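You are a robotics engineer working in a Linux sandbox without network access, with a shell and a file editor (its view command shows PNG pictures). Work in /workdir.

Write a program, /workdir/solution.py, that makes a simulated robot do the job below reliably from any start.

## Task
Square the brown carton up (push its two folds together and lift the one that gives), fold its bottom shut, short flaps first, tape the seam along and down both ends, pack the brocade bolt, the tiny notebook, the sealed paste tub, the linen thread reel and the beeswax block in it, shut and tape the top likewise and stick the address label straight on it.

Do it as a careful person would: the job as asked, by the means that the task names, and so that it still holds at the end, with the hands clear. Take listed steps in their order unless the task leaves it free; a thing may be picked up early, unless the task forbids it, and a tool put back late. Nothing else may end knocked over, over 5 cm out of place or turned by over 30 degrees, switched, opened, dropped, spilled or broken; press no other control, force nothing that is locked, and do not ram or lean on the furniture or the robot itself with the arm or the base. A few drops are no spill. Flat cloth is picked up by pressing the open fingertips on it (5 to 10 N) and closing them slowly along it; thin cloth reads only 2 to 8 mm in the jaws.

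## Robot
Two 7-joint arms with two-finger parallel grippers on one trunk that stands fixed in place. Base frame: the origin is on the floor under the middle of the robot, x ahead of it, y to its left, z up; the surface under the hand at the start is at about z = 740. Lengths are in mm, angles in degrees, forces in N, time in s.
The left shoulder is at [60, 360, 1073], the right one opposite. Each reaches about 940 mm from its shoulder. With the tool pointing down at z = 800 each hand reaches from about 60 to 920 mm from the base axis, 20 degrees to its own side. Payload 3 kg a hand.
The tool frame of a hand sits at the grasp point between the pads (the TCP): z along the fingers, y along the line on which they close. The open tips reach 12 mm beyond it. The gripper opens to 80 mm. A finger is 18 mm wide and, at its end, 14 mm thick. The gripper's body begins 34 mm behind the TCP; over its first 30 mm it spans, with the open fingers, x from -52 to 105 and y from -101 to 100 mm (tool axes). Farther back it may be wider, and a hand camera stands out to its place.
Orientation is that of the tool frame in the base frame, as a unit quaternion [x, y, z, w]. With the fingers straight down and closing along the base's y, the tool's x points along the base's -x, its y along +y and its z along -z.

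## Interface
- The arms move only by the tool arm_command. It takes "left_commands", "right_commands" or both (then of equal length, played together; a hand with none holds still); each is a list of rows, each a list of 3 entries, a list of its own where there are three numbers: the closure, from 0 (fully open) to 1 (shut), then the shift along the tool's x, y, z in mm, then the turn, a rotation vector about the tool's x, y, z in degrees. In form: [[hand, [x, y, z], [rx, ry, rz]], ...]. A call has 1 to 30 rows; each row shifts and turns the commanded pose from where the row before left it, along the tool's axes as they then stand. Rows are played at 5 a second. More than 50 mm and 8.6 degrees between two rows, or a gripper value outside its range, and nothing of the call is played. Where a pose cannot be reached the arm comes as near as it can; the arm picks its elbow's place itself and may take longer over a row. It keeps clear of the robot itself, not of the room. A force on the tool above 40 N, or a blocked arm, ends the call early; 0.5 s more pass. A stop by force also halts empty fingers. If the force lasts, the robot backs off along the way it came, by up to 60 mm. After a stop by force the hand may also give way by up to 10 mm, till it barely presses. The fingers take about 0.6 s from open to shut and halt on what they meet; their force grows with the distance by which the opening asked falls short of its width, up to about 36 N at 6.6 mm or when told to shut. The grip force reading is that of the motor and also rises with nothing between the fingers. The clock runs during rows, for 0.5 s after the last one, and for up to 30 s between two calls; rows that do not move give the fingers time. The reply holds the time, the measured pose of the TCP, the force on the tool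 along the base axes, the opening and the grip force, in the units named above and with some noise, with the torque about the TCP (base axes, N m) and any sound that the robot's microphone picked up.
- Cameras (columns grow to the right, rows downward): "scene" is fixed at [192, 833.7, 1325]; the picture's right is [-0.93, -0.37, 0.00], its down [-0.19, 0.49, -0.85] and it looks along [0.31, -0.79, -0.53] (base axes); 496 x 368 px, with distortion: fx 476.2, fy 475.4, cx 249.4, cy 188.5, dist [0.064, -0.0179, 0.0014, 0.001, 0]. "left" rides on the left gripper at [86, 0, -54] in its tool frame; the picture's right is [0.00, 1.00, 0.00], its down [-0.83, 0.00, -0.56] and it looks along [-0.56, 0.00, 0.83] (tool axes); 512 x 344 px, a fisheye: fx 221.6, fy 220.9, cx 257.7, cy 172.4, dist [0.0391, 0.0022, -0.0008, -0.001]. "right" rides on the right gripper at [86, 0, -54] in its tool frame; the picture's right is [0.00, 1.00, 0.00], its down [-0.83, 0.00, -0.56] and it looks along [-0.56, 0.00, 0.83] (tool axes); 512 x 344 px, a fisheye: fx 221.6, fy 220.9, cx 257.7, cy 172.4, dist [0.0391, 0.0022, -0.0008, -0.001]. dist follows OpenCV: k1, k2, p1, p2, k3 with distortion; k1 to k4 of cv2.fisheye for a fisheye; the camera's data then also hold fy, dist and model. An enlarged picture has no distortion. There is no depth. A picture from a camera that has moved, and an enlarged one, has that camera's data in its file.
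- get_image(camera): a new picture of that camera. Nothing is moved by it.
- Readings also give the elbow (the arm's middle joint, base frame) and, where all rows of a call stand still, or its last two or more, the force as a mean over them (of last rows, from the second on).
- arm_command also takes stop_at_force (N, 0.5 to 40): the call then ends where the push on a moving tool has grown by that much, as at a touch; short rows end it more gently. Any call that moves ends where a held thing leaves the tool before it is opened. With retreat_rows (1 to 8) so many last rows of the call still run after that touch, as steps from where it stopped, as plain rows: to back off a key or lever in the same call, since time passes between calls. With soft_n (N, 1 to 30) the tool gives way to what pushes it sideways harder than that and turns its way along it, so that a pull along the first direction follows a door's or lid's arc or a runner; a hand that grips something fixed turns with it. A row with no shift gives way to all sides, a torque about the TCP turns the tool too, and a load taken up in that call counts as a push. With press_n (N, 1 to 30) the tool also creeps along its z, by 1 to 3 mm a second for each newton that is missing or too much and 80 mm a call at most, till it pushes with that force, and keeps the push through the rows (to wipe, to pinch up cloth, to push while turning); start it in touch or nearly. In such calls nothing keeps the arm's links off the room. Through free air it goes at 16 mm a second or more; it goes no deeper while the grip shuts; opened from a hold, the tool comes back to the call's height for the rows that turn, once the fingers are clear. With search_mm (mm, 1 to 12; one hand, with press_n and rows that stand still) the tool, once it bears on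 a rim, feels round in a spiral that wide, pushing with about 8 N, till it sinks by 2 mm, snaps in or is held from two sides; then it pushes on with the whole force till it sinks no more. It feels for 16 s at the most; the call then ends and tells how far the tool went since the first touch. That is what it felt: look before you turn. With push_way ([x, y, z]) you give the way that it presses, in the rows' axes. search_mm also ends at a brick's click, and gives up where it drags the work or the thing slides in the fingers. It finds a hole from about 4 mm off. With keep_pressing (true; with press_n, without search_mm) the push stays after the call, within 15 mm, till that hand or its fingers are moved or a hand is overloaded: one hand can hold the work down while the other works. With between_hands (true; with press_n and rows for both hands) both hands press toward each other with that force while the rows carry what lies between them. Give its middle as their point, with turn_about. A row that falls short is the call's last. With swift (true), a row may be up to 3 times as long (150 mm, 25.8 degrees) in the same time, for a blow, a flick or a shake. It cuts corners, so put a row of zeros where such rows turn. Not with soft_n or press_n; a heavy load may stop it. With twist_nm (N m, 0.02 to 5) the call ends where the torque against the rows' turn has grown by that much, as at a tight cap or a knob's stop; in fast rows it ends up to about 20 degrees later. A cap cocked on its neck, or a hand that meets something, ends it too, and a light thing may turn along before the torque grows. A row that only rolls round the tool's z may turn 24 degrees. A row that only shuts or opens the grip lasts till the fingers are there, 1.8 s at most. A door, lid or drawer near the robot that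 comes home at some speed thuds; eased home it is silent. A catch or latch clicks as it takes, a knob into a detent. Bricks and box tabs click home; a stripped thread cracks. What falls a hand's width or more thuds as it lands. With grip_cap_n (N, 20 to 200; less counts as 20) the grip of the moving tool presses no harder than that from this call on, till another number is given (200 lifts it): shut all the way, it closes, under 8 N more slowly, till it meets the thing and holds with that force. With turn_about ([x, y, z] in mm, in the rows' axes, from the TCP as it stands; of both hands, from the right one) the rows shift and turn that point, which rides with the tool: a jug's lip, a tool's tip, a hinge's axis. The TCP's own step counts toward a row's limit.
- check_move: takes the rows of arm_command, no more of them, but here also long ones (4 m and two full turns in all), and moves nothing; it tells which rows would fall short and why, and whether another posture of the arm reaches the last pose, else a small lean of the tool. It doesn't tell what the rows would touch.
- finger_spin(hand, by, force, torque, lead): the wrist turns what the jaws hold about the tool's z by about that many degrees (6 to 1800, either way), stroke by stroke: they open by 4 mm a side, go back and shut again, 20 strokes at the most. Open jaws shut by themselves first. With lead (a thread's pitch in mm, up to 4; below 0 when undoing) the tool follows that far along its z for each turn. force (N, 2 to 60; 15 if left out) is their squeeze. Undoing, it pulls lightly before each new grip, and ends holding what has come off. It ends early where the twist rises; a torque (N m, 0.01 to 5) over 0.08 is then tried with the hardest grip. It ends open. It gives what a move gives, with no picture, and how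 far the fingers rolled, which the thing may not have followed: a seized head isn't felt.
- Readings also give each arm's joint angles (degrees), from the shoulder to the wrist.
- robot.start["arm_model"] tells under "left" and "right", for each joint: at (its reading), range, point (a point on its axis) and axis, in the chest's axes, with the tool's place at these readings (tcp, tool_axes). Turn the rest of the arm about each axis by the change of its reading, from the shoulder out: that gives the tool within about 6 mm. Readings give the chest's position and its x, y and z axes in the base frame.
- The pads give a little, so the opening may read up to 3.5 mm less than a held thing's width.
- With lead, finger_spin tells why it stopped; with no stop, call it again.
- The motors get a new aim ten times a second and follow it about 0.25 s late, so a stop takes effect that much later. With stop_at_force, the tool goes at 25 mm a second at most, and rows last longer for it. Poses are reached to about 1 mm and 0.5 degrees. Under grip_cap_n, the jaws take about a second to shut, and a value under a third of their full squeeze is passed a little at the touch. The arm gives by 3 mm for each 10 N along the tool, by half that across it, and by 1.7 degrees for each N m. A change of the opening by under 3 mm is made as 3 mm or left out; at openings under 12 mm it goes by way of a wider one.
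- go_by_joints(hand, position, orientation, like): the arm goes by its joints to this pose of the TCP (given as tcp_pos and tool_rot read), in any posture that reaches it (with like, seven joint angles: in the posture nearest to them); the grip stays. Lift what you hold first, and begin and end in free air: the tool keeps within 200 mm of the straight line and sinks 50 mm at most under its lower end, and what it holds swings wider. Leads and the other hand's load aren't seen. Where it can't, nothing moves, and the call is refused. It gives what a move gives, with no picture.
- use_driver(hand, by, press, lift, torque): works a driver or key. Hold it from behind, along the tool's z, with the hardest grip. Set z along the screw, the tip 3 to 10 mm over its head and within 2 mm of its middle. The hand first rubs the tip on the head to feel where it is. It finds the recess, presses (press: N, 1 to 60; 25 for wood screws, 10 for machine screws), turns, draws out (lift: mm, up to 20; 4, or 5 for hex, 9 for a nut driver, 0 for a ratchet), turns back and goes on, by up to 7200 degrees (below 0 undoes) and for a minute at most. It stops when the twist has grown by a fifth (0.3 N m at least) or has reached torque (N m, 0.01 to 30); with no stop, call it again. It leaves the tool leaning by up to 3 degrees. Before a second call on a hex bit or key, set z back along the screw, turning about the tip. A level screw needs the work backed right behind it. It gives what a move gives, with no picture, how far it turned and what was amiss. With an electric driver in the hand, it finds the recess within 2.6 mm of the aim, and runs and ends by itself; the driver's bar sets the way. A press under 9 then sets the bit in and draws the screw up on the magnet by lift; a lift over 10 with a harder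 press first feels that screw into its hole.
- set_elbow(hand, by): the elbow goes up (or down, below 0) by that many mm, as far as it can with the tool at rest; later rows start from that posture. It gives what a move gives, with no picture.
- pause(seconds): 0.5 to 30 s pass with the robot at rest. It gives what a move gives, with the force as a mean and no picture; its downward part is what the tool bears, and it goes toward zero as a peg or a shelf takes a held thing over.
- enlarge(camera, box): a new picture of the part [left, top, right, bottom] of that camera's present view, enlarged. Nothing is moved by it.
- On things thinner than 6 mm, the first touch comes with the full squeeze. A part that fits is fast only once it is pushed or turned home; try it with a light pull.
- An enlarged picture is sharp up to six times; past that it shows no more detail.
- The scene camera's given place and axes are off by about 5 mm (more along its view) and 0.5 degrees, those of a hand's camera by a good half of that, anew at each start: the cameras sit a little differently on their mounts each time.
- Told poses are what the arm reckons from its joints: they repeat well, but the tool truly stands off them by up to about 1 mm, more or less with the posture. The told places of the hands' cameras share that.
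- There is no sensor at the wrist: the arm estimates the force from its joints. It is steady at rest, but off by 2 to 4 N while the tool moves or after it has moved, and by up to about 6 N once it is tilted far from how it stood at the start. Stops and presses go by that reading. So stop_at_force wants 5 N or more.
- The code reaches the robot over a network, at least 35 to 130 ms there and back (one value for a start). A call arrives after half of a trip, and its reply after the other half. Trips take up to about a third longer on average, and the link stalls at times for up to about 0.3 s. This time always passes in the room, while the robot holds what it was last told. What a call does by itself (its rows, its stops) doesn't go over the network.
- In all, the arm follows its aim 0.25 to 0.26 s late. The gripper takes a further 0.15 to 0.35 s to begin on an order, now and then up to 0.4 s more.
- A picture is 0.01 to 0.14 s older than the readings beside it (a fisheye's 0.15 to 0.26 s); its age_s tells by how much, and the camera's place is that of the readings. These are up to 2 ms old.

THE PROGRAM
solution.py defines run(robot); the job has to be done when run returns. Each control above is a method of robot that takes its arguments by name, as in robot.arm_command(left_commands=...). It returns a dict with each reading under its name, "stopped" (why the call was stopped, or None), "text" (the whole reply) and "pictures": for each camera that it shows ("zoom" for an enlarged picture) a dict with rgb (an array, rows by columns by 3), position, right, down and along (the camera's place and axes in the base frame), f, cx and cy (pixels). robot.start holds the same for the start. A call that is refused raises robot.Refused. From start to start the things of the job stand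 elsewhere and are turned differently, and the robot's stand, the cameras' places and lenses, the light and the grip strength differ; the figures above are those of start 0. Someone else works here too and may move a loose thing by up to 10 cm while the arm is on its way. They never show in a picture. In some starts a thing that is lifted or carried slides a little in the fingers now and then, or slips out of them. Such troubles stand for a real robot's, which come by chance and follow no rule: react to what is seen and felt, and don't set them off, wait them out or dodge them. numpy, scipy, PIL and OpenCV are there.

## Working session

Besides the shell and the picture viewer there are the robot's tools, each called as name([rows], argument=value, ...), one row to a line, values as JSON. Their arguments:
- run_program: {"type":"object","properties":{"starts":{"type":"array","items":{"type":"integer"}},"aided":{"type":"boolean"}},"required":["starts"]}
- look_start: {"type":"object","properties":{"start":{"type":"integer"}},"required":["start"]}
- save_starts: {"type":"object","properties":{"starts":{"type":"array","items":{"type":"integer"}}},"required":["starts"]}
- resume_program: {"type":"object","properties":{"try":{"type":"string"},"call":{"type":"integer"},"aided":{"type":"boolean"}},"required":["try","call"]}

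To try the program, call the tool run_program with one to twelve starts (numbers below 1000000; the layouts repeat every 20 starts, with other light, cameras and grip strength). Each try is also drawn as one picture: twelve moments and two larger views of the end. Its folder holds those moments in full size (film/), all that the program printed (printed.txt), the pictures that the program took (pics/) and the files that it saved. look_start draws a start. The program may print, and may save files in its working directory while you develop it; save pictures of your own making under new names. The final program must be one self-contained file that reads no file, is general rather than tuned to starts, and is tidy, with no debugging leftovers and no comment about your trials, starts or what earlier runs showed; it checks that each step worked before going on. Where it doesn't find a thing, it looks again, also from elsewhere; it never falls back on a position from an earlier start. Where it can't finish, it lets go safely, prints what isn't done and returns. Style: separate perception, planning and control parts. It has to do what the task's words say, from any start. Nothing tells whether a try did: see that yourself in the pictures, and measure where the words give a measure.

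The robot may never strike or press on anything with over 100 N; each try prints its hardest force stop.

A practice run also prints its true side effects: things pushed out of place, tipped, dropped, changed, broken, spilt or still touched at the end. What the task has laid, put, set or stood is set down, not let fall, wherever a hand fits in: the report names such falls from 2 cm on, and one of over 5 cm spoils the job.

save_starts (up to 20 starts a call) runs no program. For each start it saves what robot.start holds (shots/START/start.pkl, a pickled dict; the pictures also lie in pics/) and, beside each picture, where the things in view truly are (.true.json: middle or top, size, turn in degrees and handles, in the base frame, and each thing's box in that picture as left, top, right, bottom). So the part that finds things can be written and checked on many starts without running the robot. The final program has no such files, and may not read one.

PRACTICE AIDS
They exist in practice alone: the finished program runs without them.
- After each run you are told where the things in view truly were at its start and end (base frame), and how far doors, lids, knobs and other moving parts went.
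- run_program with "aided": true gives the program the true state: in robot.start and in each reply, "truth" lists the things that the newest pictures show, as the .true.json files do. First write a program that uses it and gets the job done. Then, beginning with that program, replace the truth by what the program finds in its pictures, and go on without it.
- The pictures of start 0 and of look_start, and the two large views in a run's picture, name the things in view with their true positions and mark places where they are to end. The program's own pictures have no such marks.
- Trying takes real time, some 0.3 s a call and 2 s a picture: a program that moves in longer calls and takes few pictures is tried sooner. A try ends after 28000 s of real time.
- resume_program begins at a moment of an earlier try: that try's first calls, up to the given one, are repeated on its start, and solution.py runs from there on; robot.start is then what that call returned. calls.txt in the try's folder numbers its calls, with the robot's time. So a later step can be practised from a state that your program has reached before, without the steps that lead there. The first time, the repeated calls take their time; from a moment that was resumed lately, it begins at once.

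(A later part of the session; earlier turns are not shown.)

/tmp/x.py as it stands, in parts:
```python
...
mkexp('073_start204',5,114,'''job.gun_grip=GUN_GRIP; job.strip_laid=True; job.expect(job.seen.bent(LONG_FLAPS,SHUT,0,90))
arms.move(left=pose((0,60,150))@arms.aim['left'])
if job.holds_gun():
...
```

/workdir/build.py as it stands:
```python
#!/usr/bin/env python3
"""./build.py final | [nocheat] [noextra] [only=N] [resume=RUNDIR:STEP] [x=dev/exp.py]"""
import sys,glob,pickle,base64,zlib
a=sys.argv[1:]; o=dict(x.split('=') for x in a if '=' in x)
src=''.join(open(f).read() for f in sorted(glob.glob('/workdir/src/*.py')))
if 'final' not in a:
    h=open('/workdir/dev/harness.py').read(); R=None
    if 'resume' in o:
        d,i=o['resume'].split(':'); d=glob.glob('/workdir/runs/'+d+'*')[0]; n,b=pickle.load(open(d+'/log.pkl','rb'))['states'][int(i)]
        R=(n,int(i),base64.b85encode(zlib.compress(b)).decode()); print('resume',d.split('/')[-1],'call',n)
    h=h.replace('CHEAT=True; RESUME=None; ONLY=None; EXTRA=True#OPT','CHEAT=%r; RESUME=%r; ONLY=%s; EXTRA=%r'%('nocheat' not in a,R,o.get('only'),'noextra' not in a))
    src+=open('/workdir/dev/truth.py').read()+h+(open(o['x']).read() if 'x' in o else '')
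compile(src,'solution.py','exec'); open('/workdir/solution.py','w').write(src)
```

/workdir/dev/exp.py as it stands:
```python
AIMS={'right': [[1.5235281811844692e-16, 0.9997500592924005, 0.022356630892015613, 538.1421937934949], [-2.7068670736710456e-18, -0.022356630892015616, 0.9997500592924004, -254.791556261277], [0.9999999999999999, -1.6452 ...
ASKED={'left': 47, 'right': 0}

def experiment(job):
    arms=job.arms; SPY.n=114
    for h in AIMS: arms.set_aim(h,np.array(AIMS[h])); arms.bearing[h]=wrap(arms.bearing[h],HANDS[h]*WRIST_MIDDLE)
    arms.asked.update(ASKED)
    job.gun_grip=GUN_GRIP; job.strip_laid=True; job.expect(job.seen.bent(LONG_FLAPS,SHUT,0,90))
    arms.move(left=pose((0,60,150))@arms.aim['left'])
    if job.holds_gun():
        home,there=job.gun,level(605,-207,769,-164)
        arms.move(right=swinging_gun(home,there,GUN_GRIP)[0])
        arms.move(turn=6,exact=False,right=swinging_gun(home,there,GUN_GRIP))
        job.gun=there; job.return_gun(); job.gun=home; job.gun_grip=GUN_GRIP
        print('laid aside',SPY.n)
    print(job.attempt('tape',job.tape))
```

resume_program(try="073_start204", call=114, aided=true)

```text
start 204: the program ran to its end; ended at 279 s after 1 calls; force stops 0; side effects: kit gun is still touched; picture: runs/076_start204/film.png
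truly, at the start (base frame, mm): brown carton middle [466.0, -34.0, 742.0], turned -89.0 degrees; brocade bolt middle [571.0, 342.0, 758.0], turned -56.0 degrees; brown carton inside top [421.0, -35.0, 818.0], turned -89.0 degrees; tiny notebook middle [660.0, 286.0, 755.0], turned -62.0 degrees; sealed paste tub middle [571.0, 230.0, 765.0], turned -58.0 degrees; linen thread reel middle [485.0, 170.0, 765.0], turned -58.0 degrees; beeswax block middle [455.0, 264.0, 756.0], turned -50.0 degrees; address label middle [542.0, -523.0, 821.0], turned -89.0 degrees; goods board middle [540.0, 270.0, 743.0], turned -58.0 degrees; red tape gun middle [550.0, -369.0, 775.0], turned 1.0 degrees; brown carton back top flap middle [557.0, -183.0, 751.0], turned to 0.0 degrees (shut 90.0, open 0.0); brown carton right top flap middle [554.0, -218.0, 744.0], turned to -0.0 degrees (shut 90.0, open 0.0); carton leaflet middle [860.0, -90.0, 873.0], turned -89.0 degrees; brown carton back wall middle [469.0, -184.0, 751.0], turned to 178.0 degrees (shut 90.0, open 0.0); brown carton right wall middle [469.0, -220.0, 744.0], turned to 2.0 degrees (shut 90.0, open 0.0); brown carton front top flap middle [555.0, -33.0, 742.0], turned to 0.0 degrees (shut 90.0, open 0.0)
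truly, at the end (base frame, mm): brown carton middle [507.0, -74.0, 866.0], turned 0.0 degrees; brocade bolt middle [575.0, 359.0, 758.0], turned -61.0 degrees; brown carton inside top [508.0, 2.0, 911.0], turned 0.0 degrees; tiny notebook middle [658.0, 295.0, 755.0], turned -67.0 degrees; beeswax block middle [452.0, 291.0, 756.0], turned -55.0 degrees; address label middle [542.0, -523.0, 821.0], turned -89.0 degrees; red tape gun middle [557.0, -256.0, 1194.0], turned -115.0 degrees; brown carton back bottom flap middle [515.0, 41.0, 917.0], turned to 90.5 degrees (shut 90.0, open 0.0); brown carton back wall middle [515.0, 79.0, 866.0], turned to 92.6 degrees (shut 90.0, open 0.0); brown carton left bottom flap middle [437.0, 1.0, 912.0], turned to 91.3 degrees (shut 90.0, open 0.0); brown carton front bottom flap middle [508.0, -36.0, 917.0], turned to 90.3 degrees (shut 90.0, open 0.0); brown carton left wall middle [399.0, 3.0, 866.0], turned to 87.4 degrees (shut 90.0, open 0.0); brown carton back top flap middle [515.0, 78.0, 778.0], turned to 1.7 degrees (shut 90.0, open 0.0); brown carton left top flap middle [399.0, 3.0, 782.0], turned to -0.0 degrees (shut 90.0, open 0.0); goods board middle [537.0, 290.0, 743.0], turned -63.0 degrees; brown carton front top flap middle [507.0, -74.0, 778.0], turned to 0.3 degrees (shut 90.0, open 0.0)
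truly, parts that move: brown carton back top flap turns from 90 (shut) to 0 (open) degrees: 0 at the start, 0 to 1.7 on the way, 1.7 at the end; brown carton right top flap turns from 90 (shut) to 0 (open) degrees: -0 at the start, -0 to -0 on the way, -0 at the end; brown carton back wall turns from 90 (shut) to 0 (open) degrees: 178 at the start, 92.6 to 178 on the way, 92.6 at the end; brown carton right wall turns from 90 (shut) to 0 (open) degrees: 2 at the start, 2 to 2 on the way, 2 at the end; brown carton front top flap turns from 90 (shut) to 0 (open) degrees: 0 at the start, 0 to 0.9 on the way, 0.3 at the end; brown carton back bottom flap turns from 90 (shut) to 0 (open) degrees: 90.5 at the start, 90.5 to 90.5 on the way, 90.5 at the end; brown carton front bottom flap turns from 90 (shut) to 0 (open) degrees: 90.3 at the start, 90.3 to 90.3 on the way, 90.3 at the end; brown carton left wall turns from 90 (shut) to 0 (open) degrees: 87.4 at the start, 87.4 to 87.4 on the way, 87.4 at the end
^^^^^^^^^^^^^^^^^^^^^^^^^^^^^^^^^^^^^^^^
  File "solution.py", line 1604, in move
    if not self.play({hand: poses[:30] for hand, poses in rows.items()}, options or {}, exact):
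           ~~~~~~~~~^^^^^^^^^^^^^^^^^^^^^^^^^^^^^^^^^^^^^^^^^^^^^^^^^^^^^^^^^^^^^^^^^^^^^^^^^^
  File "solution.py", line 2395, in play
    try: return _play(s,rows,*a)
                ~~~~~^^^^^^^^^^^
  File "solution.py", line 1587, in play
    require(not (short and exact), f"the {' and '.join(short)} hand fell short")
    ~~~~~~~^^^^^^^^^^^^^^^^^^^^^^^^^^^^^^^^^^^^^^^^^^^^^^^^^^^^^^^^^^^^^^^^^^^^^
  File "solution.py", line 139, in require
    raise Trouble(complaint)
<run_path>.Trouble: the left hand fell short

clock 278 real 2
```

```bash
cd /workdir; sed -i "s/^arms.move(left=pose((0,60,150))@arms.aim\['left'\])/arms.move(exact=False,rest=1,left=pose((0,60,150))@arms.aim['left']); arms.set_aim('left',arms.pose('left'))/" /tmp/x.py; python3 /tmp/x.py | tail -1| cut -c1-200; tail -8 solution.py | head -1| cut -c1-160
```

```text
640 -178 785 back 10 carton 3
    arms.move(exact=False,rest=1,left=pose((0,60,150))@arms.aim['left']); arms.set_aim('left',arms.pose('left'))
```

resume_program(try="073_start204", call=114, aided=true)

```text
start 204: the program ran to its end; ended at 405 s after 48 calls; force stops 0; side effects: none; picture: runs/077_start204/film.png
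truly, at the start (base frame, mm): brown carton middle [466.0, -34.0, 742.0], turned -89.0 degrees; brocade bolt middle [571.0, 342.0, 758.0], turned -56.0 degrees; brown carton inside top [421.0, -35.0, 818.0], turned -89.0 degrees; tiny notebook middle [660.0, 286.0, 755.0], turned -62.0 degrees; sealed paste tub middle [571.0, 230.0, 765.0], turned -58.0 degrees; linen thread reel middle [485.0, 170.0, 765.0], turned -58.0 degrees; beeswax block middle [455.0, 264.0, 756.0], turned -50.0 degrees; address label middle [542.0, -523.0, 821.0], turned -89.0 degrees; goods board middle [540.0, 270.0, 743.0], turned -58.0 degrees; red tape gun middle [550.0, -369.0, 775.0], turned 1.0 degrees; brown carton back top flap middle [557.0, -183.0, 751.0], turned to 0.0 degrees (shut 90.0, open 0.0); brown carton right top flap middle [554.0, -218.0, 744.0], turned to -0.0 degrees (shut 90.0, open 0.0); carton leaflet middle [860.0, -90.0, 873.0], turned -89.0 degrees; brown carton back wall middle [469.0, -184.0, 751.0], turned to 178.0 degrees (shut 90.0, open 0.0); brown carton right wall middle [469.0, -220.0, 744.0], turned to 2.0 degrees (shut 90.0, open 0.0); brown carton front top flap middle [555.0, -33.0, 742.0], turned to 0.0 degrees (shut 90.0, open 0.0)
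truly, at the end (base frame, mm): brown carton middle [507.0, -74.0, 866.0], turned 0.0 degrees; brocade bolt middle [575.0, 359.0, 758.0], turned -61.0 degrees; brown carton inside top [508.0, 2.0, 911.0], turned 0.0 degrees; tiny notebook middle [658.0, 295.0, 755.0], turned -67.0 degrees; sealed paste tub middle [565.0, 247.0, 765.0], turned -63.0 degrees; linen thread reel middle [473.0, 195.0, 765.0], turned -63.0 degrees; beeswax block middle [452.0, 291.0, 756.0], turned -55.0 degrees; address label middle [542.0, -523.0, 821.0], turned -89.0 degrees; brown carton left bottom flap middle [437.0, 1.0, 912.0], turned to 91.3 degrees (shut 90.0, open 0.0); brown carton right bottom flap middle [585.0, 3.0, 909.0], turned to 95.7 degrees (shut 90.0, open 0.0); brown carton front bottom flap middle [508.0, -36.0, 917.0], turned to 90.3 degrees (shut 90.0, open 0.0); brown carton back bottom flap middle [515.0, 41.0, 917.0], turned to 90.5 degrees (shut 90.0, open 0.0); brown carton left wall middle [399.0, 3.0, 866.0], turned to 87.4 degrees (shut 90.0, open 0.0); brown carton right wall middle [623.0, 2.0, 866.0], turned to 87.4 degrees (shut 90.0, open 0.0); brown carton back wall middle [515.0, 79.0, 866.0], turned to 92.6 degrees (shut 90.0, open 0.0); brown carton left top flap middle [399.0, 3.0, 782.0], turned to -0.0 degrees (shut 90.0, open 0.0)
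truly, parts that move: brown carton back top flap turns from 90 (shut) to 0 (open) degrees: 0 at the start, 0 to 1.7 on the way, 1.7 at the end; brown carton right top flap turns from 90 (shut) to 0 (open) degrees: -0 at the start, -0 to -0 on the way, 0 at the end; brown carton back wall turns from 90 (shut) to 0 (open) degrees: 178 at the start, 92.6 to 178 on the way, 92.6 at the end; brown carton right wall turns from 90 (shut) to 0 (open) degrees: 2 at the start, 2 to 87.4 on the way, 87.4 at the end; brown carton front top flap turns from 90 (shut) to 0 (open) degrees: 0 at the start, 0 to 0.9 on the way, 0.3 at the end; brown carton back bottom flap turns from 90 (shut) to 0 (open) degrees: 90.5 at the start, 90.5 to 90.5 on the way, 90.5 at the end; brown carton front bottom flap turns from 90 (shut) to 0 (open) degrees: 90.3 at the start, 90.3 to 90.3 on the way, 90.3 at the end; brown carton left wall turns from 90 (shut) to 0 (open) degrees: 87.4 at the start, 87.4 to 87.4 on the way, 87.4 at the end
laid aside 124
  #127 carton off [  0   0  -1  -2 -17   8 -17  10] 0.78
  #129 red tape gun off [-3 -5  6 -2]
  #132 red tape gun off [-1  2  6  0]
  #141 red tape gun off [-3  5  6  0]
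None
clock 405 real 124
```

View /workdir/runs/077_start204/film.png

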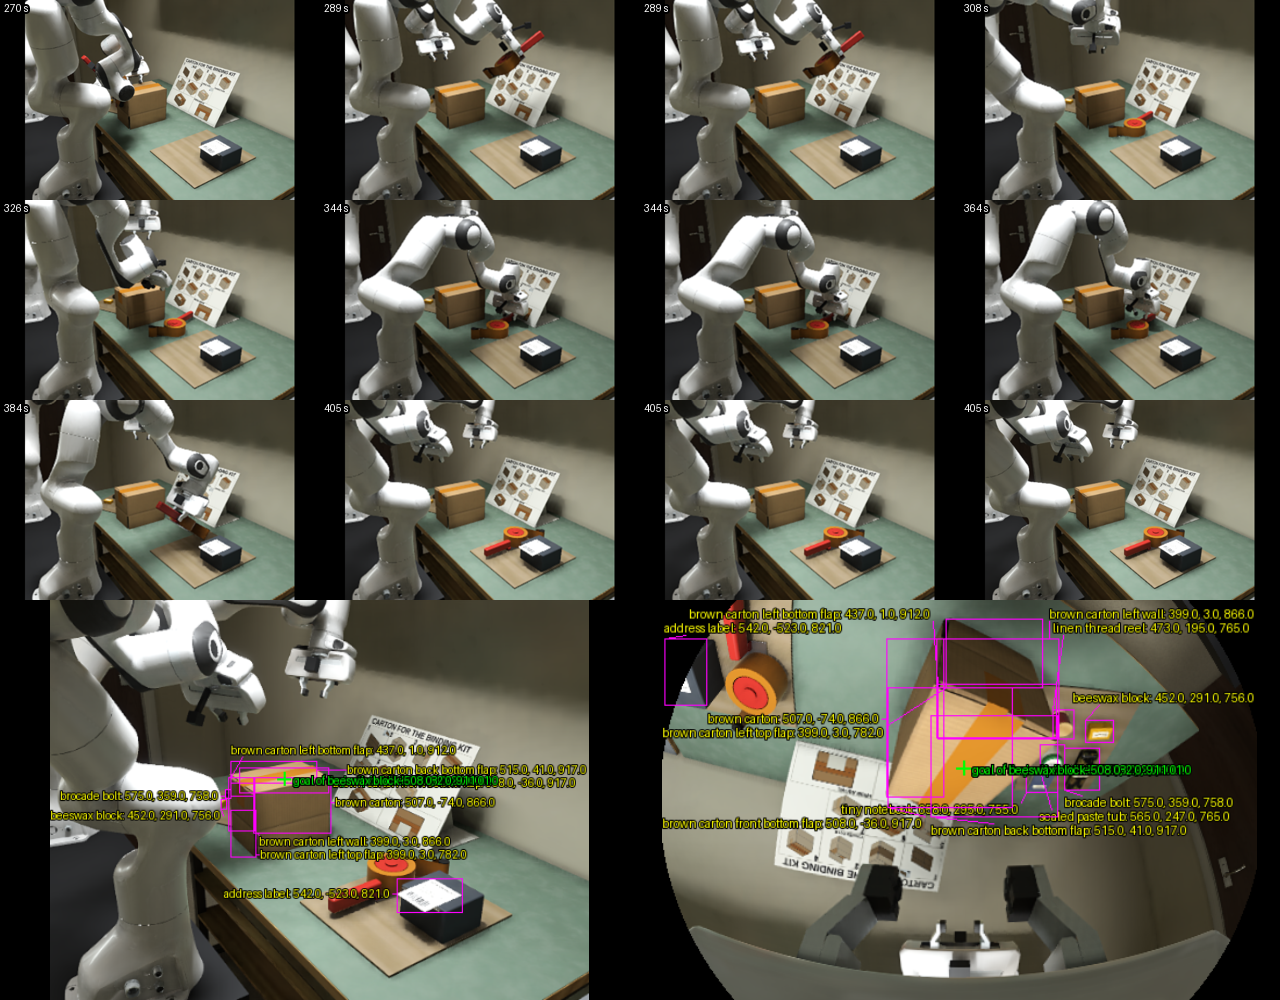

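```bash
cd /workdir; python3 tools/lg.py 077_start204 133 160 r | grep R | cut -c1-70; ./build.py nocheat
```

```text
#133 t334 |R 697 -158 1060 e(0 1 0;0) F(-2 -1 -1) o44.1 
#134 t337 |R 696 -159 814 e(0 0 0;0) F(-1 0 1) o44.1 
#135 t339 |R 696 -159 781 e(0 0 0;0) F(-2 0 1) o44.1 
#136 t340 |R 697 -159 781 e(0 0 0;0) F(-1 -1 0) o22.0 
#137 t342 |R 697 -184 781 e(1 0 0;0) F(-1 1 0) o22.0 
#138 t344 |R 697 -184 781 e(1 0 0;0) F(-1 1 0) o44.1 
#139 t350 |R 529 -173 1060 e(1 1 0;0) F(0 1 0) o44.1 
#140 t353 |R 504 -171 978 e(0 1 0;0) F(0 0 2) o44.1 
#142 t361 |R 627 -199 1061 e(1 0 1;0) F(-1 0 -2) o44.1 
#143 t364 |R 627 -199 814 e(1 0 0;0) F(-2 0 -1) o44.1 
#144 t366 |R 626 -199 769 e(1 0 0;0) F(0 1 0) o44.1 
#145 t368 |R 626 -199 769 e(0 0 0;0) F(0 1 -1) o22.0 
#146 t372 |R 664 -188 1008 e(0 0 0;0) F(0 2 -4) o22.0 
#147 t378 |R 499 -301 1143 e(1 0 0;1) F(-1 -2 -5) o22.0 
#148 t381 |R 481 -388 1144 e(0 0 0;0) F(-2 -1 -5) o22.0 
#149 t382 |R 481 -388 1144 e(0 0 0;0) F(-2 -1 -5) o22.0 
#150 t384 |R 481 -360 904 e(0 0 1;0) F(-3 -1 -5) o22.0 
#151 t386 |R 511 -359 793 e(1 0 1;0) F(-1 0 -6) o22.0 
#152 t388 |R 521 -359 776 e(1 0 0;0) F(-2 0 -4) o22.0 
#153 t389 |R 521 -359 776 e(2 0 1;0) F(-2 0 0) o44.1 
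#154 t390 |R 521 -359 788 e(1 0 1;0) F(-2 0 -2) o44.1 
#155 t392 |R 521 -359 788 e(1 0 1;0) F(-3 0 0) o22.0 
#156 t393 |R 522 -388 788 e(1 0 1;0) F(-1 1 1) o22.0 
#157 t395 |R 522 -388 788 e(1 0 1;0) F(-1 0 0) o44.1 
#158 t396 |R 521 -388 908 e(1 0 1;0) F(0 0 -2) o44.1 
#159 t403 |R 354 -70 1107 e(1 0 0;0) F(-2 1 0) o44.1 
```

run_program(starts=[237,232,256,238,239,240,242,246], aided=true)

```text
start 237: the program ran to its end; ended at 737 s after 301 calls; force stops 0; side effects: brocade bolt was let fall 2 cm into its place; picture: runs/078_start237/film.png
truly, at the start (base frame, mm): brown carton middle [500.0, 23.0, 742.0], turned -74.0 degrees; brocade bolt middle [589.0, 264.0, 758.0], turned 92.0 degrees; brown carton inside top [457.0, 11.0, 818.0], turned -74.0 degrees; tiny notebook middle [544.0, 359.0, 755.0], turned 86.0 degrees; sealed paste tub middle [649.0, 359.0, 765.0], turned 90.0 degrees; linen thread reel middle [754.0, 364.0, 765.0], turned 90.0 degrees; beeswax block middle [729.0, 269.0, 756.0], turned 98.0 degrees; address label middle [575.0, -508.0, 821.0], turned -78.0 degrees; brown carton back wall middle [541.0, -121.0, 751.0], turned to 178.0 degrees (shut 90.0, open 0.0); brown carton back bottom flap middle [456.0, -146.0, 751.0], turned to 0.0 degrees (shut 90.0, open 0.0); brown carton right wall middle [551.0, -155.0, 744.0], turned to 2.0 degrees (shut 90.0, open 0.0); brown carton right bottom flap middle [469.0, -178.0, 744.0], turned to -0.0 degrees (shut 90.0, open 0.0); goods board middle [654.0, 309.0, 743.0], turned 90.0 degrees; brown carton back top flap middle [627.0, -96.0, 751.0], turned to 0.0 degrees (shut 90.0, open 0.0); red tape gun middle [554.0, -356.0, 775.0], turned 12.0 degrees;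 brown carton front bottom flap middle [414.0, -2.0, 742.0], turned to 0.0 degrees (shut 90.0, open 0.0)
truly, at the end (base frame, mm): brown carton middle [503.0, -81.0, 792.0], turned 180.0 degrees; address label middle [497.0, -43.0, 845.0], turned -88.0 degrees; brown carton front top flap middle [504.0, -43.0, 843.0], turned to 90.4 degrees (shut 90.0, open 0.0); brown carton back top flap middle [498.0, 35.0, 843.0], turned to 90.4 degrees (shut 90.0, open 0.0); brown carton right top flap middle [427.0, -2.0, 837.0], turned to 94.0 degrees (shut 90.0, open 0.0); brown carton left top flap middle [575.0, -6.0, 836.0], turned to 94.5 degrees (shut 90.0, open 0.0); brown carton back wall middle [498.0, 73.0, 792.0], turned to 92.5 degrees (shut 90.0, open 0.0); brown carton right wall middle [389.0, -3.0, 792.0], turned to 87.5 degrees (shut 90.0, open 0.0); brown carton left wall middle [613.0, -5.0, 792.0], turned to 87.5 degrees (shut 90.0, open 0.0); brown carton front bottom flap middle [504.0, -43.0, 742.0], turned to 90.0 degrees (shut 90.0, open 0.0); goods board middle [654.0, 309.0, 743.0], turned 90.0 degrees
truly, parts that move: brown carton back wall turns from 90 (shut) to 0 (open) degrees: 178 at the start, 47.9 to 178 on the way, 92.5 at the end; brown carton back bottom flap turns from 90 (shut) to 0 (open) degrees: 0 at the start, 0 to 90.4 on the way, 90 at the end; brown carton right wall turns from 90 (shut) to 0 (open) degrees: 2 at the start, 2 to 132.1 on the way, 87.5 at the end; brown carton right bottom flap turns from 90 (shut) to 0 (open) degrees: -0 at the start, -0 to 158.9 on the way, 89.9 at the end; brown carton back top flap turns from 90 (shut) to 0 (open) degrees: 0 at the start, -150 to 90.5 on the way, 90.4 at the end; brown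 carton front bottom flap turns from 90 (shut) to 0 (open) degrees: 0 at the start, -0.5 to 90.4 on the way, 90 at the end; brown carton left wall turns from 90 (shut) to 0 (open) degrees: 2 at the start, 2 to 97.5 on the way, 87.5 at the end; brown carton left bottom flap turns from 90 (shut) to 0 (open) degrees: 0 at the start, 0 to 153.7 on the way, 89.7 at the end
  #29 carton off [ 0 -3  0  1  0  0  0  0] 0.81
  #76 carton off [ 0 -1  0  0  1 10  0 13] 0.94
  #82 carton off [ 0 -2  0  1  0 10  0 13] 0.80
  #124 carton off [ 0 -1  0  0  0 10  0 13] 0.86
  #135 carton off [ 0 -2  0  0  1  0  1 13] 0.87
  #283 label slip [ 2.1 -0.1 -1.8]
all steps done
clock 736 real 870

start 232: the program ran to its end; ended at 743 s after 301 calls; force stops 0; side effects: brocade bolt was let fall 3 cm into its place; picture: runs/078_start232/film.png
truly, at the start (base frame, mm): brown carton middle [484.0, 31.0, 742.0], turned -99.0 degrees; brocade bolt middle [643.0, 298.0, 758.0], turned -169.0 degrees; brown carton inside top [440.0, 38.0, 818.0], turned -99.0 degrees; tiny notebook middle [556.0, 239.0, 755.0], turned -175.0 degrees; sealed paste tub middle [540.0, 343.0, 765.0], turned -171.0 degrees; linen thread reel middle [520.0, 446.0, 765.0], turned -171.0 degrees; beeswax block middle [617.0, 435.0, 756.0], turned -163.0 degrees; address label middle [465.0, -479.0, 821.0], turned -96.0 degrees; brown carton back top flap middle [548.0, -131.0, 751.0], turned to 0.0 degrees (shut 90.0, open 0.0); brown carton back wall middle [460.0, -117.0, 751.0], turned to 178.0 degrees (shut 90.0, open 0.0); goods board middle [589.0, 355.0, 743.0], turned -171.0 degrees; red tape gun middle [490.0, -327.0, 775.0], turned -6.0 degrees; brown carton back bottom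 flap middle [373.0, -103.0, 751.0], turned to 0.0 degrees (shut 90.0, open 0.0); carton leaflet middle [808.0, -121.0, 873.0], turned -95.0 degrees; brown carton front top flap middle [572.0, 17.0, 742.0], turned to 0.0 degrees (shut 90.0, open 0.0); brown carton right bottom flap middle [371.0, -138.0, 744.0], turned to -0.0 degrees (shut 90.0, open 0.0)
truly, at the end (base frame, mm): brown carton middle [450.0, -27.0, 792.0], turned -177.0 degrees; address label middle [441.0, 10.0, 845.0], turned -85.0 degrees; brown carton back top flap middle [437.0, 88.0, 843.0], turned to 90.4 degrees (shut 90.0, open 0.0); brown carton front top flap middle [448.0, 11.0, 843.0], turned to 90.4 degrees (shut 90.0, open 0.0); brown carton right top flap middle [369.0, 47.0, 837.0], turned to 92.5 degrees (shut 90.0, open 0.0); brown carton left top flap middle [517.0, 52.0, 836.0], turned to 94.7 degrees (shut 90.0, open 0.0); brown carton back wall middle [435.0, 126.0, 792.0], turned to 92.5 degrees (shut 90.0, open 0.0); brown carton left wall middle [555.0, 56.0, 792.0], turned to 87.5 degrees (shut 90.0, open 0.0); brown carton right wall middle [331.0, 43.0, 792.0], turned to 87.5 degrees (shut 90.0, open 0.0); brown carton back bottom flap middle [437.0, 88.0, 742.0], turned to 90.0 degrees (shut 90.0, open 0.0); goods board middle [589.0, 355.0, 743.0], turned -171.0 degrees
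truly, parts that move: brown carton back top flap turns from 90 (shut) to 0 (open) degrees: 0 at the start, -151.7 to 90.4 on the way, 90.4 at the end; brown carton back wall turns from 90 (shut) to 0 (open) degrees: 178 at the start, 48.4 to 178 on the way, 92.5 at the end; brown carton back bottom flap turns from 90 (shut) to 0 (open) degrees: 0 at the start, 0 to 90.5 on the way, 90 at the end; brown carton front top flap turns from 90 (shut) to 0 (open) degrees: 0 at the start, -151 to 90.4 on the way, 90.4 at the end; brown carton right bottom flap turns from 90 (shut) to 0 (open) degrees: -0 at the start, -0 to 164.5 on the way, 89.7 at the end; brown carton front bottom flap turns from 90 (shut) to 0 (open) degrees: 0 at the start, 0 to 90.4 on the way, 90 at the end; brown carton left wall turns from 90 (shut) to 0 (open) degrees: 2 at the start, 2 to 131.6 on the way, 87.5 at the end; brown carton left bottom flap turns from 90 (shut) to 0 (open) degrees: 0 at the start, 0 to 147.9 on the way, 89.7 at the end
  #77 carton off [ 0  0  0  0  1  6  1 13] 0.94
  #283 label slip [ 2.4 -0.5 -1.9]
all steps done
clock 742 real 871

start 256: the program ran to its end; ended at 761 s after 313 calls; force stops 0; side effects: none; picture: runs/078_start256/film.png
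truly, at the start (base frame, mm): brown carton middle [620.0, 75.0, 742.0], turned -71.0 degrees; brocade bolt middle [675.0, 309.0, 758.0], turned 97.0 degrees; brown carton inside top [577.0, 60.0, 818.0], turned -71.0 degrees; tiny notebook middle [622.0, 400.0, 755.0], turned 91.0 degrees; sealed paste tub middle [727.0, 408.0, 765.0], turned 95.0 degrees; linen thread reel middle [831.0, 422.0, 765.0], turned 95.0 degrees; beeswax block middle [814.0, 325.0, 756.0], turned 103.0 degrees; address label middle [630.0, -451.0, 821.0], turned -77.0 degrees; red tape gun middle [605.0, -299.0, 775.0], turned 13.0 degrees; brown carton right bottom flap middle [600.0, -128.0, 744.0], turned to -0.0 degrees (shut 90.0, open 0.0); brown carton back wall middle [668.0, -67.0, 751.0], turned to 178.0 degrees (shut 90.0, open 0.0); brown carton back bottom flap middle [584.0, -96.0, 751.0], turned to 0.0 degrees (shut 90.0, open 0.0); brown carton right top flap middle [760.0, -73.0, 744.0], turned to -0.0 degrees (shut 90.0, open 0.0); brown carton back top flap middle [752.0, -38.0, 751.0], turned to 0.0 degrees (shut 90.0, open 0.0); taping board middle [624.0, -372.0, 743.0], turned -77.0 degrees; label feeder middle [662.0, -443.0, 783.0], turned -77.0 degrees
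truly, at the end (base frame, mm): brown carton middle [520.0, -1.0, 792.0], turned 180.0 degrees; address label middle [516.0, 37.0, 845.0], turned -89.0 degrees; brown carton front top flap middle [520.0, 37.0, 843.0], turned to 90.4 degrees (shut 90.0, open 0.0); brown carton back top flap middle [515.0, 114.0, 843.0], turned to 90.4 degrees (shut 90.0, open 0.0); brown carton right top flap middle [444.0, 77.0, 837.0], turned to 93.2 degrees (shut 90.0, open 0.0); brown carton left top flap middle [591.0, 73.0, 837.0], turned to 93.0 degrees (shut 90.0, open 0.0); brown carton back wall middle [515.0, 152.0, 792.0], turned to 92.5 degrees (shut 90.0, open 0.0); brown carton right wall middle [406.0, 76.0, 792.0], turned to 87.5 degrees (shut 90.0, open 0.0); brown carton left wall middle [629.0, 75.0, 792.0], turned to 87.5 degrees (shut 90.0, open 0.0); brown carton front bottom flap middle [520.0, 37.0, 742.0], turned to 90.0 degrees (shut 90.0, open 0.0); goods board middle [736.0, 359.0, 743.0], turned 95.0 degrees
truly, parts that move: brown carton right bottom flap turns from 90 (shut) to 0 (open) degrees: -0 at the start, -0 to 152.3 on the way, 89.9 at the end; brown carton back wall turns from 90 (shut) to 0 (open) degrees: 178 at the start, 48.2 to 178 on the way, 92.5 at the end; brown carton back bottom flap turns from 90 (shut) to 0 (open) degrees: 0 at the start, 0 to 90.4 on the way, 90 at the end; brown carton right top flap turns from 90 (shut) to 0 (open) degrees: -0 at the start, -0 to 156.9 on the way, 93.2 at the end; brown carton back top flap turns from 90 (shut) to 0 (open) degrees: 0 at the start, -150.2 to 90.4 on the way, 90.4 at the end; brown carton left wall turns from 90 (shut) to 0 (open) degrees: 2 at the start, 2 to 97.5 on the way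, 87.5 at the end; brown carton front bottom flap turns from 90 (shut) to 0 (open) degrees: 0 at the start, -0.1 to 90.5 on the way, 90 at the end; brown carton left bottom flap turns from 90 (shut) to 0 (open) degrees: 0 at the start, 0 to 158.8 on the way, 89.7 at the end
  #89 carton off [-1  0  0 -1  0 13  0 10] 0.83
  #95 carton off [-1  0  0  0  0 14  0 10] 0.68
  #137 carton off [-1 -1  1  0 -1 13 -1 10] 0.89
  #295 label slip [ 2.4 -0.7 -1.5]
all steps done
clock 760 real 893

start 238: the program ran to its end; ended at 728 s after 294 calls; force stops 0; side effects: brocade bolt was let fall 3 cm into its place; picture: runs/078_start238/film.png
truly, at the start (base frame, mm): brown carton middle [538.0, 145.0, 742.0], turned -101.0 degrees; brocade bolt middle [566.0, 444.0, 758.0], turned 69.0 degrees; brown carton inside top [494.0, 154.0, 818.0], turned -101.0 degrees; tiny notebook middle [561.0, 549.0, 755.0], turned 63.0 degrees; sealed paste tub middle [658.0, 509.0, 765.0], turned 67.0 degrees; linen thread reel middle [757.0, 473.0, 765.0], turned 67.0 degrees; beeswax block middle [697.0, 395.0, 756.0], turned 75.0 degrees; address label middle [548.0, -410.0, 821.0], turned -90.0 degrees; brown carton back wall middle [509.0, -2.0, 751.0], turned to 178.0 degrees (shut 90.0, open 0.0); brown carton back bottom flap middle [422.0, 15.0, 751.0], turned to 0.0 degrees (shut 90.0, open 0.0); brown carton right bottom flap middle [419.0, -20.0, 744.0], turned to -0.0 degrees (shut 90.0, open 0.0); brown carton back top flap middle [596.0, -19.0, 751.0], turned to 0.0 degrees (shut 90.0, open 0.0); brown carton front bottom flap middle [451.0, 162.0, 742.0], turned to 0.0 degrees (shut 90.0, open 0.0); brown carton left wall middle [545.0,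 180.0, 748.0], turned to 2.0 degrees (shut 90.0, open 0.0); brown carton left bottom flap middle [461.0, 196.0, 748.0], turned to 0.0 degrees (shut 90.0, open 0.0); brown carton front top flap middle [625.0, 128.0, 742.0], turned to 0.0 degrees (shut 90.0, open 0.0)
truly, at the end (base frame, mm): brown carton middle [485.0, 5.0, 792.0], turned -180.0 degrees; address label middle [479.0, 43.0, 845.0], turned -86.0 degrees; brown carton front top flap middle [485.0, 44.0, 843.0], turned to 90.3 degrees (shut 90.0, open 0.0); brown carton back top flap middle [478.0, 121.0, 843.0], turned to 90.4 degrees (shut 90.0, open 0.0); brown carton left top flap middle [555.0, 81.0, 837.0], turned to 93.0 degrees (shut 90.0, open 0.0); brown carton right top flap middle [407.0, 83.0, 837.0], turned to 93.6 degrees (shut 90.0, open 0.0); brown carton back wall middle [478.0, 159.0, 792.0], turned to 92.5 degrees (shut 90.0, open 0.0); brown carton right wall middle [369.0, 82.0, 792.0], turned to 87.5 degrees (shut 90.0, open 0.0); brown carton left wall middle [593.0, 83.0, 792.0], turned to 87.5 degrees (shut 90.0, open 0.0); brown carton back bottom flap middle [478.0, 121.0, 742.0], turned to 90.0 degrees (shut 90.0, open 0.0)
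truly, parts that move: brown carton back wall turns from 90 (shut) to 0 (open) degrees: 178 at the start, 48.6 to 178 on the way, 92.5 at the end; brown carton back bottom flap turns from 90 (shut) to 0 (open) degrees: 0 at the start, 0 to 90.4 on the way, 90 at the end; brown carton right bottom flap turns from 90 (shut) to 0 (open) degrees: -0 at the start, -0 to 156.8 on the way, 89.9 at the end; brown carton back top flap turns from 90 (shut) to 0 (open) degrees: 0 at the start, -150.1 to 90.4 on the way, 90.4 at the end; brown carton front bottom flap turns from 90 (shut) to 0 (open) degrees: 0 at the start, 0 to 90.3 on the way, 90 at the end; brown carton left wall turns from 90 (shut) to 0 (open) degrees: 2 at the start, 2 to 97.4 on the way, 87.5 at the end; brown carton left bottom flap turns from 90 (shut) to 0 (open) degrees: 0 at the start, 0 to 153.9 on the way, 89.7 at the end; brown carton front top flap turns from 90 (shut) to 0 (open) degrees: 0 at the start, -151.8 to 90.4 on the way, 90.3 at the end
  #67 carton off [-1 -1  0  0  1 12  2 12] 0.90
  #73 carton off [-1 -1 -1  2  0 12  0 12] 0.80
  #116 carton off [ 0 -1  1  0  0 12  0 12] 0.88
  #127 carton off [-1 -1  0  0  0  0  2 13] 0.87
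  #276 label slip [ 1.9 -1.1 -1.5]
all steps done
clock 725 real 861

start 239: the program ran to its end; ended at 795 s after 326 calls; force stops 1, the hardest at 40 N; side effects: brocade bolt was let fall 3 cm into its place; picture: runs/078_start239/film.png
truly, at the start (base frame, mm): brown carton middle [502.0, 87.0, 742.0], turned -100.0 degrees; brocade bolt middle [621.0, 436.0, 758.0], turned -103.0 degrees; brown carton inside top [458.0, 94.0, 818.0], turned -100.0 degrees; tiny notebook middle [640.0, 332.0, 755.0], turned -109.0 degrees; sealed paste tub middle [538.0, 360.0, 765.0], turned -105.0 degrees; linen thread reel middle [436.0, 383.0, 765.0], turned -105.0 degrees; beeswax block middle [485.0, 468.0, 756.0], turned -97.0 degrees; address label middle [500.0, -436.0, 821.0], turned -93.0 degrees; brown carton back wall middle [475.0, -61.0, 751.0], turned to 178.0 degrees (shut 90.0, open 0.0); goods board middle [547.0, 410.0, 743.0], turned -105.0 degrees; brown carton back top flap middle [563.0, -77.0, 751.0], turned to 0.0 degrees (shut 90.0, open 0.0); brown carton back bottom flap middle [388.0, -45.0, 751.0], turned to 0.0 degrees (shut 90.0, open 0.0); red tape gun middle [519.0, -283.0, 775.0], turned -3.0 degrees; brown carton front top flap middle [589.0, 71.0, 742.0], turned to 0.0 degrees (shut 90.0, open 0.0); brown carton left wall middle [508.0, 121.0, 748.0], turned to 2.0 degrees (shut 90.0, open 0.0); brown carton front bottom flap middle [414.0, 102.0, 742.0], turned to 0.0 degrees (shut 90.0, open 0.0)
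truly, at the end (base frame, mm): brown carton middle [469.0, 25.0, 792.0], turned -177.0 degrees; address label middle [462.0, 63.0, 845.0], turned -87.0 degrees; brown carton front top flap middle [467.0, 63.0, 843.0], turned to 90.4 degrees (shut 90.0, open 0.0); brown carton back top flap middle [457.0, 140.0, 843.0], turned to 90.4 degrees (shut 90.0, open 0.0); brown carton right top flap middle [388.0, 100.0, 836.0], turned to 94.7 degrees (shut 90.0, open 0.0); brown carton left top flap middle [536.0, 103.0, 838.0], turned to 92.1 degrees (shut 90.0, open 0.0); brown carton back wall middle [455.0, 178.0, 792.0], turned to 92.5 degrees (shut 90.0, open 0.0); brown carton right wall middle [350.0, 97.0, 792.0], turned to 87.5 degrees (shut 90.0, open 0.0); brown carton left wall middle [574.0, 107.0, 792.0], turned to 87.5 degrees (shut 90.0, open 0.0); brown carton back bottom flap middle [457.0, 140.0, 742.0], turned to 90.0 degrees (shut 90.0, open 0.0); goods board middle [547.0, 410.0, 743.0], turned -105.0 degrees
truly, parts that move: brown carton back wall turns from 90 (shut) to 0 (open) degrees: 178 at the start, 47.7 to 178 on the way, 92.5 at the end; brown carton back top flap turns from 90 (shut) to 0 (open) degrees: 0 at the start, -151.2 to 90.5 on the way, 90.4 at the end; brown carton back bottom flap turns from 90 (shut) to 0 (open) degrees: 0 at the start, 0 to 90.4 on the way, 90 at the end; brown carton front top flap turns from 90 (shut) to 0 (open) degrees: 0 at the start, -150.7 to 90.4 on the way, 90.4 at the end; brown carton left wall turns from 90 (shut) to 0 (open) degrees: 2 at the start, 2 to 132.3 on the way, 87.5 at the end; brown carton front bottom flap turns from 90 (shut) to 0 (open) degrees: 0 at the start, 0 to 90.4 on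 the way, 90 at the end; brown carton left bottom flap turns from 90 (shut) to 0 (open) degrees: 0 at the start, 0 to 157.9 on the way, 89.9 at the end; brown carton right wall turns from 90 (shut) to 0 (open) degrees: 2 at the start, 2 to 132.3 on the way, 87.5 at the end
Trouble while trying to square the carton up: stopped in row 7 (right hand): the force on the tool passed its limit at 40 N (the readings are from after the stop); the commanded pose is now the measured one
   (call 36)
  #88 carton off [ 1  2  0  0  0 13  1 11] 0.92
  #94 carton off [-1  2  0  1  0 13  0 11] 0.92
  #136 carton off [ 0  1  0  0 -1 13  0 11] 0.92
  #147 carton off [ 0  1  0  0  0  0  0 12] 0.89
Trouble while trying to pack the beeswax block: stopped in row 4 (left hand): the held thing left the tool; the commanded pose is now the measured one
   (call 213)
  #307 label slip [ 1.6 -0.6 -1.6]
all steps done
clock 794 real 911

start 240: the program ran to its end; ended at 727 s after 293 calls; force stops 0; side effects: brocade bolt was let fall 3 cm into its place; picture: runs/078_start240/film.png
truly, at the start (base frame, mm): brown carton middle [465.0, 9.0, 742.0], turned -73.0 degrees; brocade bolt middle [570.0, 407.0, 758.0], turned -61.0 degrees; brown carton inside top [422.0, -4.0, 818.0], turned -73.0 degrees; tiny notebook middle [654.0, 344.0, 755.0], turned -67.0 degrees; sealed paste tub middle [560.0, 295.0, 765.0], turned -63.0 degrees; linen thread reel middle [470.0, 242.0, 765.0], turned -63.0 degrees; beeswax block middle [448.0, 338.0, 756.0], turned -55.0 degrees; address label middle [503.0, -558.0, 821.0], turned -89.0 degrees; goods board middle [533.0, 337.0, 743.0], turned -63.0 degrees; brown carton back wall middle [508.0, -135.0, 751.0], turned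 to 178.0 degrees (shut 90.0, open 0.0); brown carton left top flap middle [536.0, 67.0, 748.0], turned to 0.0 degrees (shut 90.0, open 0.0); brown carton back top flap middle [593.0, -109.0, 751.0], turned to 0.0 degrees (shut 90.0, open 0.0); brown carton right wall middle [518.0, -169.0, 744.0], turned to 2.0 degrees (shut 90.0, open 0.0); brown carton right top flap middle [600.0, -144.0, 744.0], turned to -0.0 degrees (shut 90.0, open 0.0); brown carton back bottom flap middle [423.0, -161.0, 751.0], turned to 0.0 degrees (shut 90.0, open 0.0); brown carton front top flap middle [550.0, 34.0, 742.0], turned to 0.0 degrees (shut 90.0, open 0.0)
truly, at the end (base frame, mm): brown carton middle [474.0, -58.0, 792.0], turned 180.0 degrees; address label middle [468.0, -21.0, 845.0], turned -87.0 degrees; brown carton back top flap middle [468.0, 58.0, 843.0], turned to 90.3 degrees (shut 90.0, open 0.0); brown carton front top flap middle [474.0, -20.0, 843.0], turned to 90.4 degrees (shut 90.0, open 0.0); brown carton right top flap middle [398.0, 20.0, 838.0], turned to 91.2 degrees (shut 90.0, open 0.0); brown carton left top flap middle [545.0, 17.0, 835.0], turned to 95.9 degrees (shut 90.0, open 0.0); brown carton back wall middle [468.0, 96.0, 792.0], turned to 92.5 degrees (shut 90.0, open 0.0); brown carton left wall middle [583.0, 19.0, 792.0], turned to 87.5 degrees (shut 90.0, open 0.0); brown carton right wall middle [359.0, 19.0, 792.0], turned to 87.5 degrees (shut 90.0, open 0.0); brown carton back bottom flap middle [468.0, 58.0, 742.0], turned to 90.0 degrees (shut 90.0, open 0.0); brown carton front bottom flap middle [474.0, -20.0, 742.0], turned to 90.0 degrees (shut 90.0, open 0.0); goods board middle [533.0, 337.0, 743.0], turned -63.0 degrees
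truly, parts that move: brown carton back wall turns from 90 (shut) to 0 (open) degrees: 178 at the start, 47.9 to 178 on the way, 92.5 at the end; brown carton left top flap turns from 90 (shut) to 0 (open) degrees: 0 at the start, 0 to 161.6 on the way, 95.9 at the end; brown carton back top flap turns from 90 (shut) to 0 (open) degrees: 0 at the start, -152 to 90.4 on the way, 90.3 at the end; brown carton right wall turns from 90 (shut) to 0 (open) degrees: 2 at the start, 2 to 132.1 on the way, 87.5 at the end; brown carton right top flap turns from 90 (shut) to 0 (open) degrees: -0 at the start, -0 to 152 on the way, 91.2 at the end; brown carton back bottom flap turns from 90 (shut) to 0 (open) degrees: 0 at the start, 0 to 90.5 on the way, 90 at the end; brown carton front top flap turns from 90 (shut) to 0 (open) degrees: 0 at the start, -150.9 to 90.5 on the way, 90.4 at the end; brown carton right bottom flap turns from 90 (shut) to 0 (open) degrees: -0 at the start, -0 to 164.5 on the way, 90 at the end
  #67 carton off [ 0 -1  0  0  1  7  1 12] 0.91
  #73 carton off [-2  1  0  1  0  7  0 13] 0.83
  #115 carton off [ 0 -1  1 -1  0  7  0 12] 0.78
  #126 carton off [ 0 -1  0  0  0  0  1 13] 0.86
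  #265 carton off [ 0  0  2  0 -1  3 -1  2] 0.67
  #275 label slip [ 2.8  0.3 -1.5]
all steps done
clock 726 real 870

start 242: the program ran to its end; ended at 739 s after 294 calls; force stops 0; side effects: none; picture: runs/078_start242/film.png
truly, at the start (base frame, mm): brown carton middle [487.0, 177.0, 742.0], turned -93.0 degrees; brocade bolt middle [665.0, 402.0, 758.0], turned 104.0 degrees; brown carton inside top [443.0, 179.0, 818.0], turned -93.0 degrees; tiny notebook middle [600.0, 485.0, 755.0], turned 98.0 degrees; sealed paste tub middle [703.0, 507.0, 765.0], turned 102.0 degrees; linen thread reel middle [804.0, 535.0, 765.0], turned 102.0 degrees; beeswax block middle [800.0, 437.0, 756.0], turned 110.0 degrees; address label middle [558.0, -369.0, 821.0], turned -95.0 degrees; brown carton back bottom flap middle [391.0, 31.0, 751.0], turned to 0.0 degrees (shut 90.0, open 0.0); brown carton back wall middle [480.0, 27.0, 751.0], turned to 178.0 degrees (shut 90.0, open 0.0); brown carton right bottom flap middle [393.0, -4.0, 744.0], turned to -0.0 degrees (shut 90.0, open 0.0); brown carton left bottom flap middle [404.0, 216.0, 748.0], turned to 0.0 degrees (shut 90.0, open 0.0); brown carton right wall middle [478.0, -8.0, 744.0], turned to 2.0 degrees (shut 90.0, open 0.0); brown carton back top flap middle [569.0, 23.0, 751.0], turned to 0.0 degrees (shut 90.0, open 0.0); brown carton left wall middle [489.0, 212.0, 748.0], turned to 2.0 degrees (shut 90.0, open 0.0); brown carton front bottom flap middle [399.0, 181.0, 742.0], turned to 0.0 degrees (shut 90.0, open 0.0)
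truly, at the end (base frame, mm): brown carton middle [497.0, 23.0, 792.0], turned -180.0 degrees; address label middle [491.0, 61.0, 845.0], turned -88.0 degrees; brown carton front top flap middle [497.0, 62.0, 843.0], turned to 90.4 degrees (shut 90.0, open 0.0); brown carton back top flap middle [490.0, 139.0, 843.0], turned to 90.4 degrees (shut 90.0, open 0.0); brown carton right top flap middle [420.0, 101.0, 837.0], turned to 92.8 degrees (shut 90.0, open 0.0); brown carton left top flap middle [567.0, 99.0, 836.0], turned to 94.7 degrees (shut 90.0, open 0.0); brown carton back wall middle [490.0, 177.0, 792.0], turned to 92.5 degrees (shut 90.0, open 0.0); brown carton right wall middle [382.0, 100.0, 792.0], turned to 87.5 degrees (shut 90.0, open 0.0); brown carton left wall middle [606.0, 101.0, 792.0], turned to 87.5 degrees (shut 90.0, open 0.0); brown carton front bottom flap middle [497.0, 62.0, 742.0], turned to 90.0 degrees (shut 90.0, open 0.0)
truly, parts that move: brown carton back bottom flap turns from 90 (shut) to 0 (open) degrees: 0 at the start, 0 to 90.6 on the way, 90 at the end; brown carton back wall turns from 90 (shut) to 0 (open) degrees: 178 at the start, 48.3 to 178 on the way, 92.5 at the end; brown carton right bottom flap turns from 90 (shut) to 0 (open) degrees: -0 at the start, -0 to 168.1 on the way, 90 at the end; brown carton left bottom flap turns from 90 (shut) to 0 (open) degrees: 0 at the start, 0 to 147.3 on the way, 90 at the end; brown carton right wall turns from 90 (shut) to 0 (open) degrees: 2 at the start, 2 to 131.7 on the way, 87.5 at the end; brown carton back top flap turns from 90 (shut) to 0 (open) degrees: 0 at the start, -151.6 to 90.5 on the way, 90.4 at the end; brown carton left wall turns from 90 (shut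) to 0 (open) degrees: 2 at the start, 2 to 97.6 on the way, 87.5 at the end; brown carton front bottom flap turns from 90 (shut) to 0 (open) degrees: 0 at the start, 0 to 90.4 on the way, 90 at the end
  #68 carton off [-1  0  0  0  1  4  1 14] 0.93
  #74 carton off [-1  1  0  0  0  4  0 13] 0.96
  #276 label slip [ 2.1 -0.9 -1.7]
all steps done
clock 738 real 864

start 246: the program ran to its end; ended at 759 s after 308 calls; force stops 0; side effects: brocade bolt was let fall 3 cm into its place; picture: runs/078_start246/film.png
truly, at the start (base frame, mm): brown carton middle [559.0, 60.0, 742.0], turned -101.0 degrees; brocade bolt middle [574.0, 503.0, 758.0], turned -19.0 degrees; brown carton inside top [515.0, 68.0, 818.0], turned -101.0 degrees; tiny notebook middle [679.0, 510.0, 755.0], turned -25.0 degrees; sealed paste tub middle [641.0, 412.0, 765.0], turned -21.0 degrees; linen thread reel middle [608.0, 313.0, 765.0], turned -21.0 degrees; beeswax block middle [528.0, 370.0, 756.0], turned -13.0 degrees; address label middle [536.0, -442.0, 821.0], turned -88.0 degrees; brown carton back bottom flap middle [444.0, -71.0, 751.0], turned to 0.0 degrees (shut 90.0, open 0.0); brown carton back wall middle [531.0, -87.0, 751.0], turned to 178.0 degrees (shut 90.0, open 0.0); brown carton front bottom flap middle [471.0, 76.0, 742.0], turned to 0.0 degrees (shut 90.0, open 0.0); brown carton right bottom flap middle [442.0, -106.0, 744.0], turned to -0.0 degrees (shut 90.0, open 0.0); goods board middle [593.0, 426.0, 743.0], turned -21.0 degrees; brown carton left bottom flap middle [482.0, 110.0, 748.0], turned to 0.0 degrees (shut 90.0, open 0.0); brown carton left wall middle [565.0, 94.0, 748.0], turned to 2.0 degrees (shut 90.0, open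 0.0); brown carton back top flap middle [619.0, -104.0, 751.0], turned to 0.0 degrees (shut 90.0, open 0.0)
truly, at the end (base frame, mm): brown carton middle [485.0, -15.0, 792.0], turned 180.0 degrees; address label middle [481.0, 22.0, 845.0], turned -87.0 degrees; brown carton front top flap middle [485.0, 24.0, 843.0], turned to 90.4 degrees (shut 90.0, open 0.0); brown carton back top flap middle [479.0, 101.0, 843.0], turned to 90.3 degrees (shut 90.0, open 0.0); brown carton right top flap middle [408.0, 64.0, 838.0], turned to 92.0 degrees (shut 90.0, open 0.0); brown carton left top flap middle [556.0, 60.0, 836.0], turned to 94.6 degrees (shut 90.0, open 0.0); brown carton back wall middle [479.0, 139.0, 792.0], turned to 92.5 degrees (shut 90.0, open 0.0); brown carton right wall middle [370.0, 63.0, 792.0], turned to 87.5 degrees (shut 90.0, open 0.0); brown carton left wall middle [594.0, 61.0, 792.0], turned to 87.5 degrees (shut 90.0, open 0.0); brown carton back bottom flap middle [479.0, 101.0, 742.0], turned to 90.0 degrees (shut 90.0, open 0.0)
truly, parts that move: brown carton back bottom flap turns from 90 (shut) to 0 (open) degrees: 0 at the start, 0 to 90.5 on the way, 90 at the end; brown carton back wall turns from 90 (shut) to 0 (open) degrees: 178 at the start, 48.2 to 178 on the way, 92.5 at the end; brown carton front bottom flap turns from 90 (shut) to 0 (open) degrees: 0 at the start, 0 to 90.4 on the way, 90 at the end; brown carton right bottom flap turns from 90 (shut) to 0 (open) degrees: -0 at the start, -0 to 160.4 on the way, 89.9 at the end; brown carton left bottom flap turns from 90 (shut) to 0 (open) degrees: 0 at the start, 0 to 153.8 on the way, 89.7 at the end; brown carton left wall turns from 90 (shut) to 0 (open)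 degrees: 2 at the start, 2 to 97.5 on the way, 87.5 at the end; brown carton back top flap turns from 90 (shut) to 0 (open) degrees: 0 at the start, -151.2 to 90.4 on the way, 90.3 at the end; brown carton right wall turns from 90 (shut) to 0 (open) degrees: 2 at the start, 2 to 131.8 on the way, 87.5 at the end
  #82 carton off [ 1  0  0 -1  0  9  0 12] 0.49
  #124 carton off [ 0  0  1 -1  0  9  0 12] 0.78
  #135 carton off [-1  0  0  0 -1  0  0 13] 0.90
  #196 beeswax block off [ -6  13   0 -86]
  #196 follow beeswax block [-6.  12.8  0. ]
  #290 label slip [ 2.3  0.4 -2.2]
all steps done
clock 758 real 889
```

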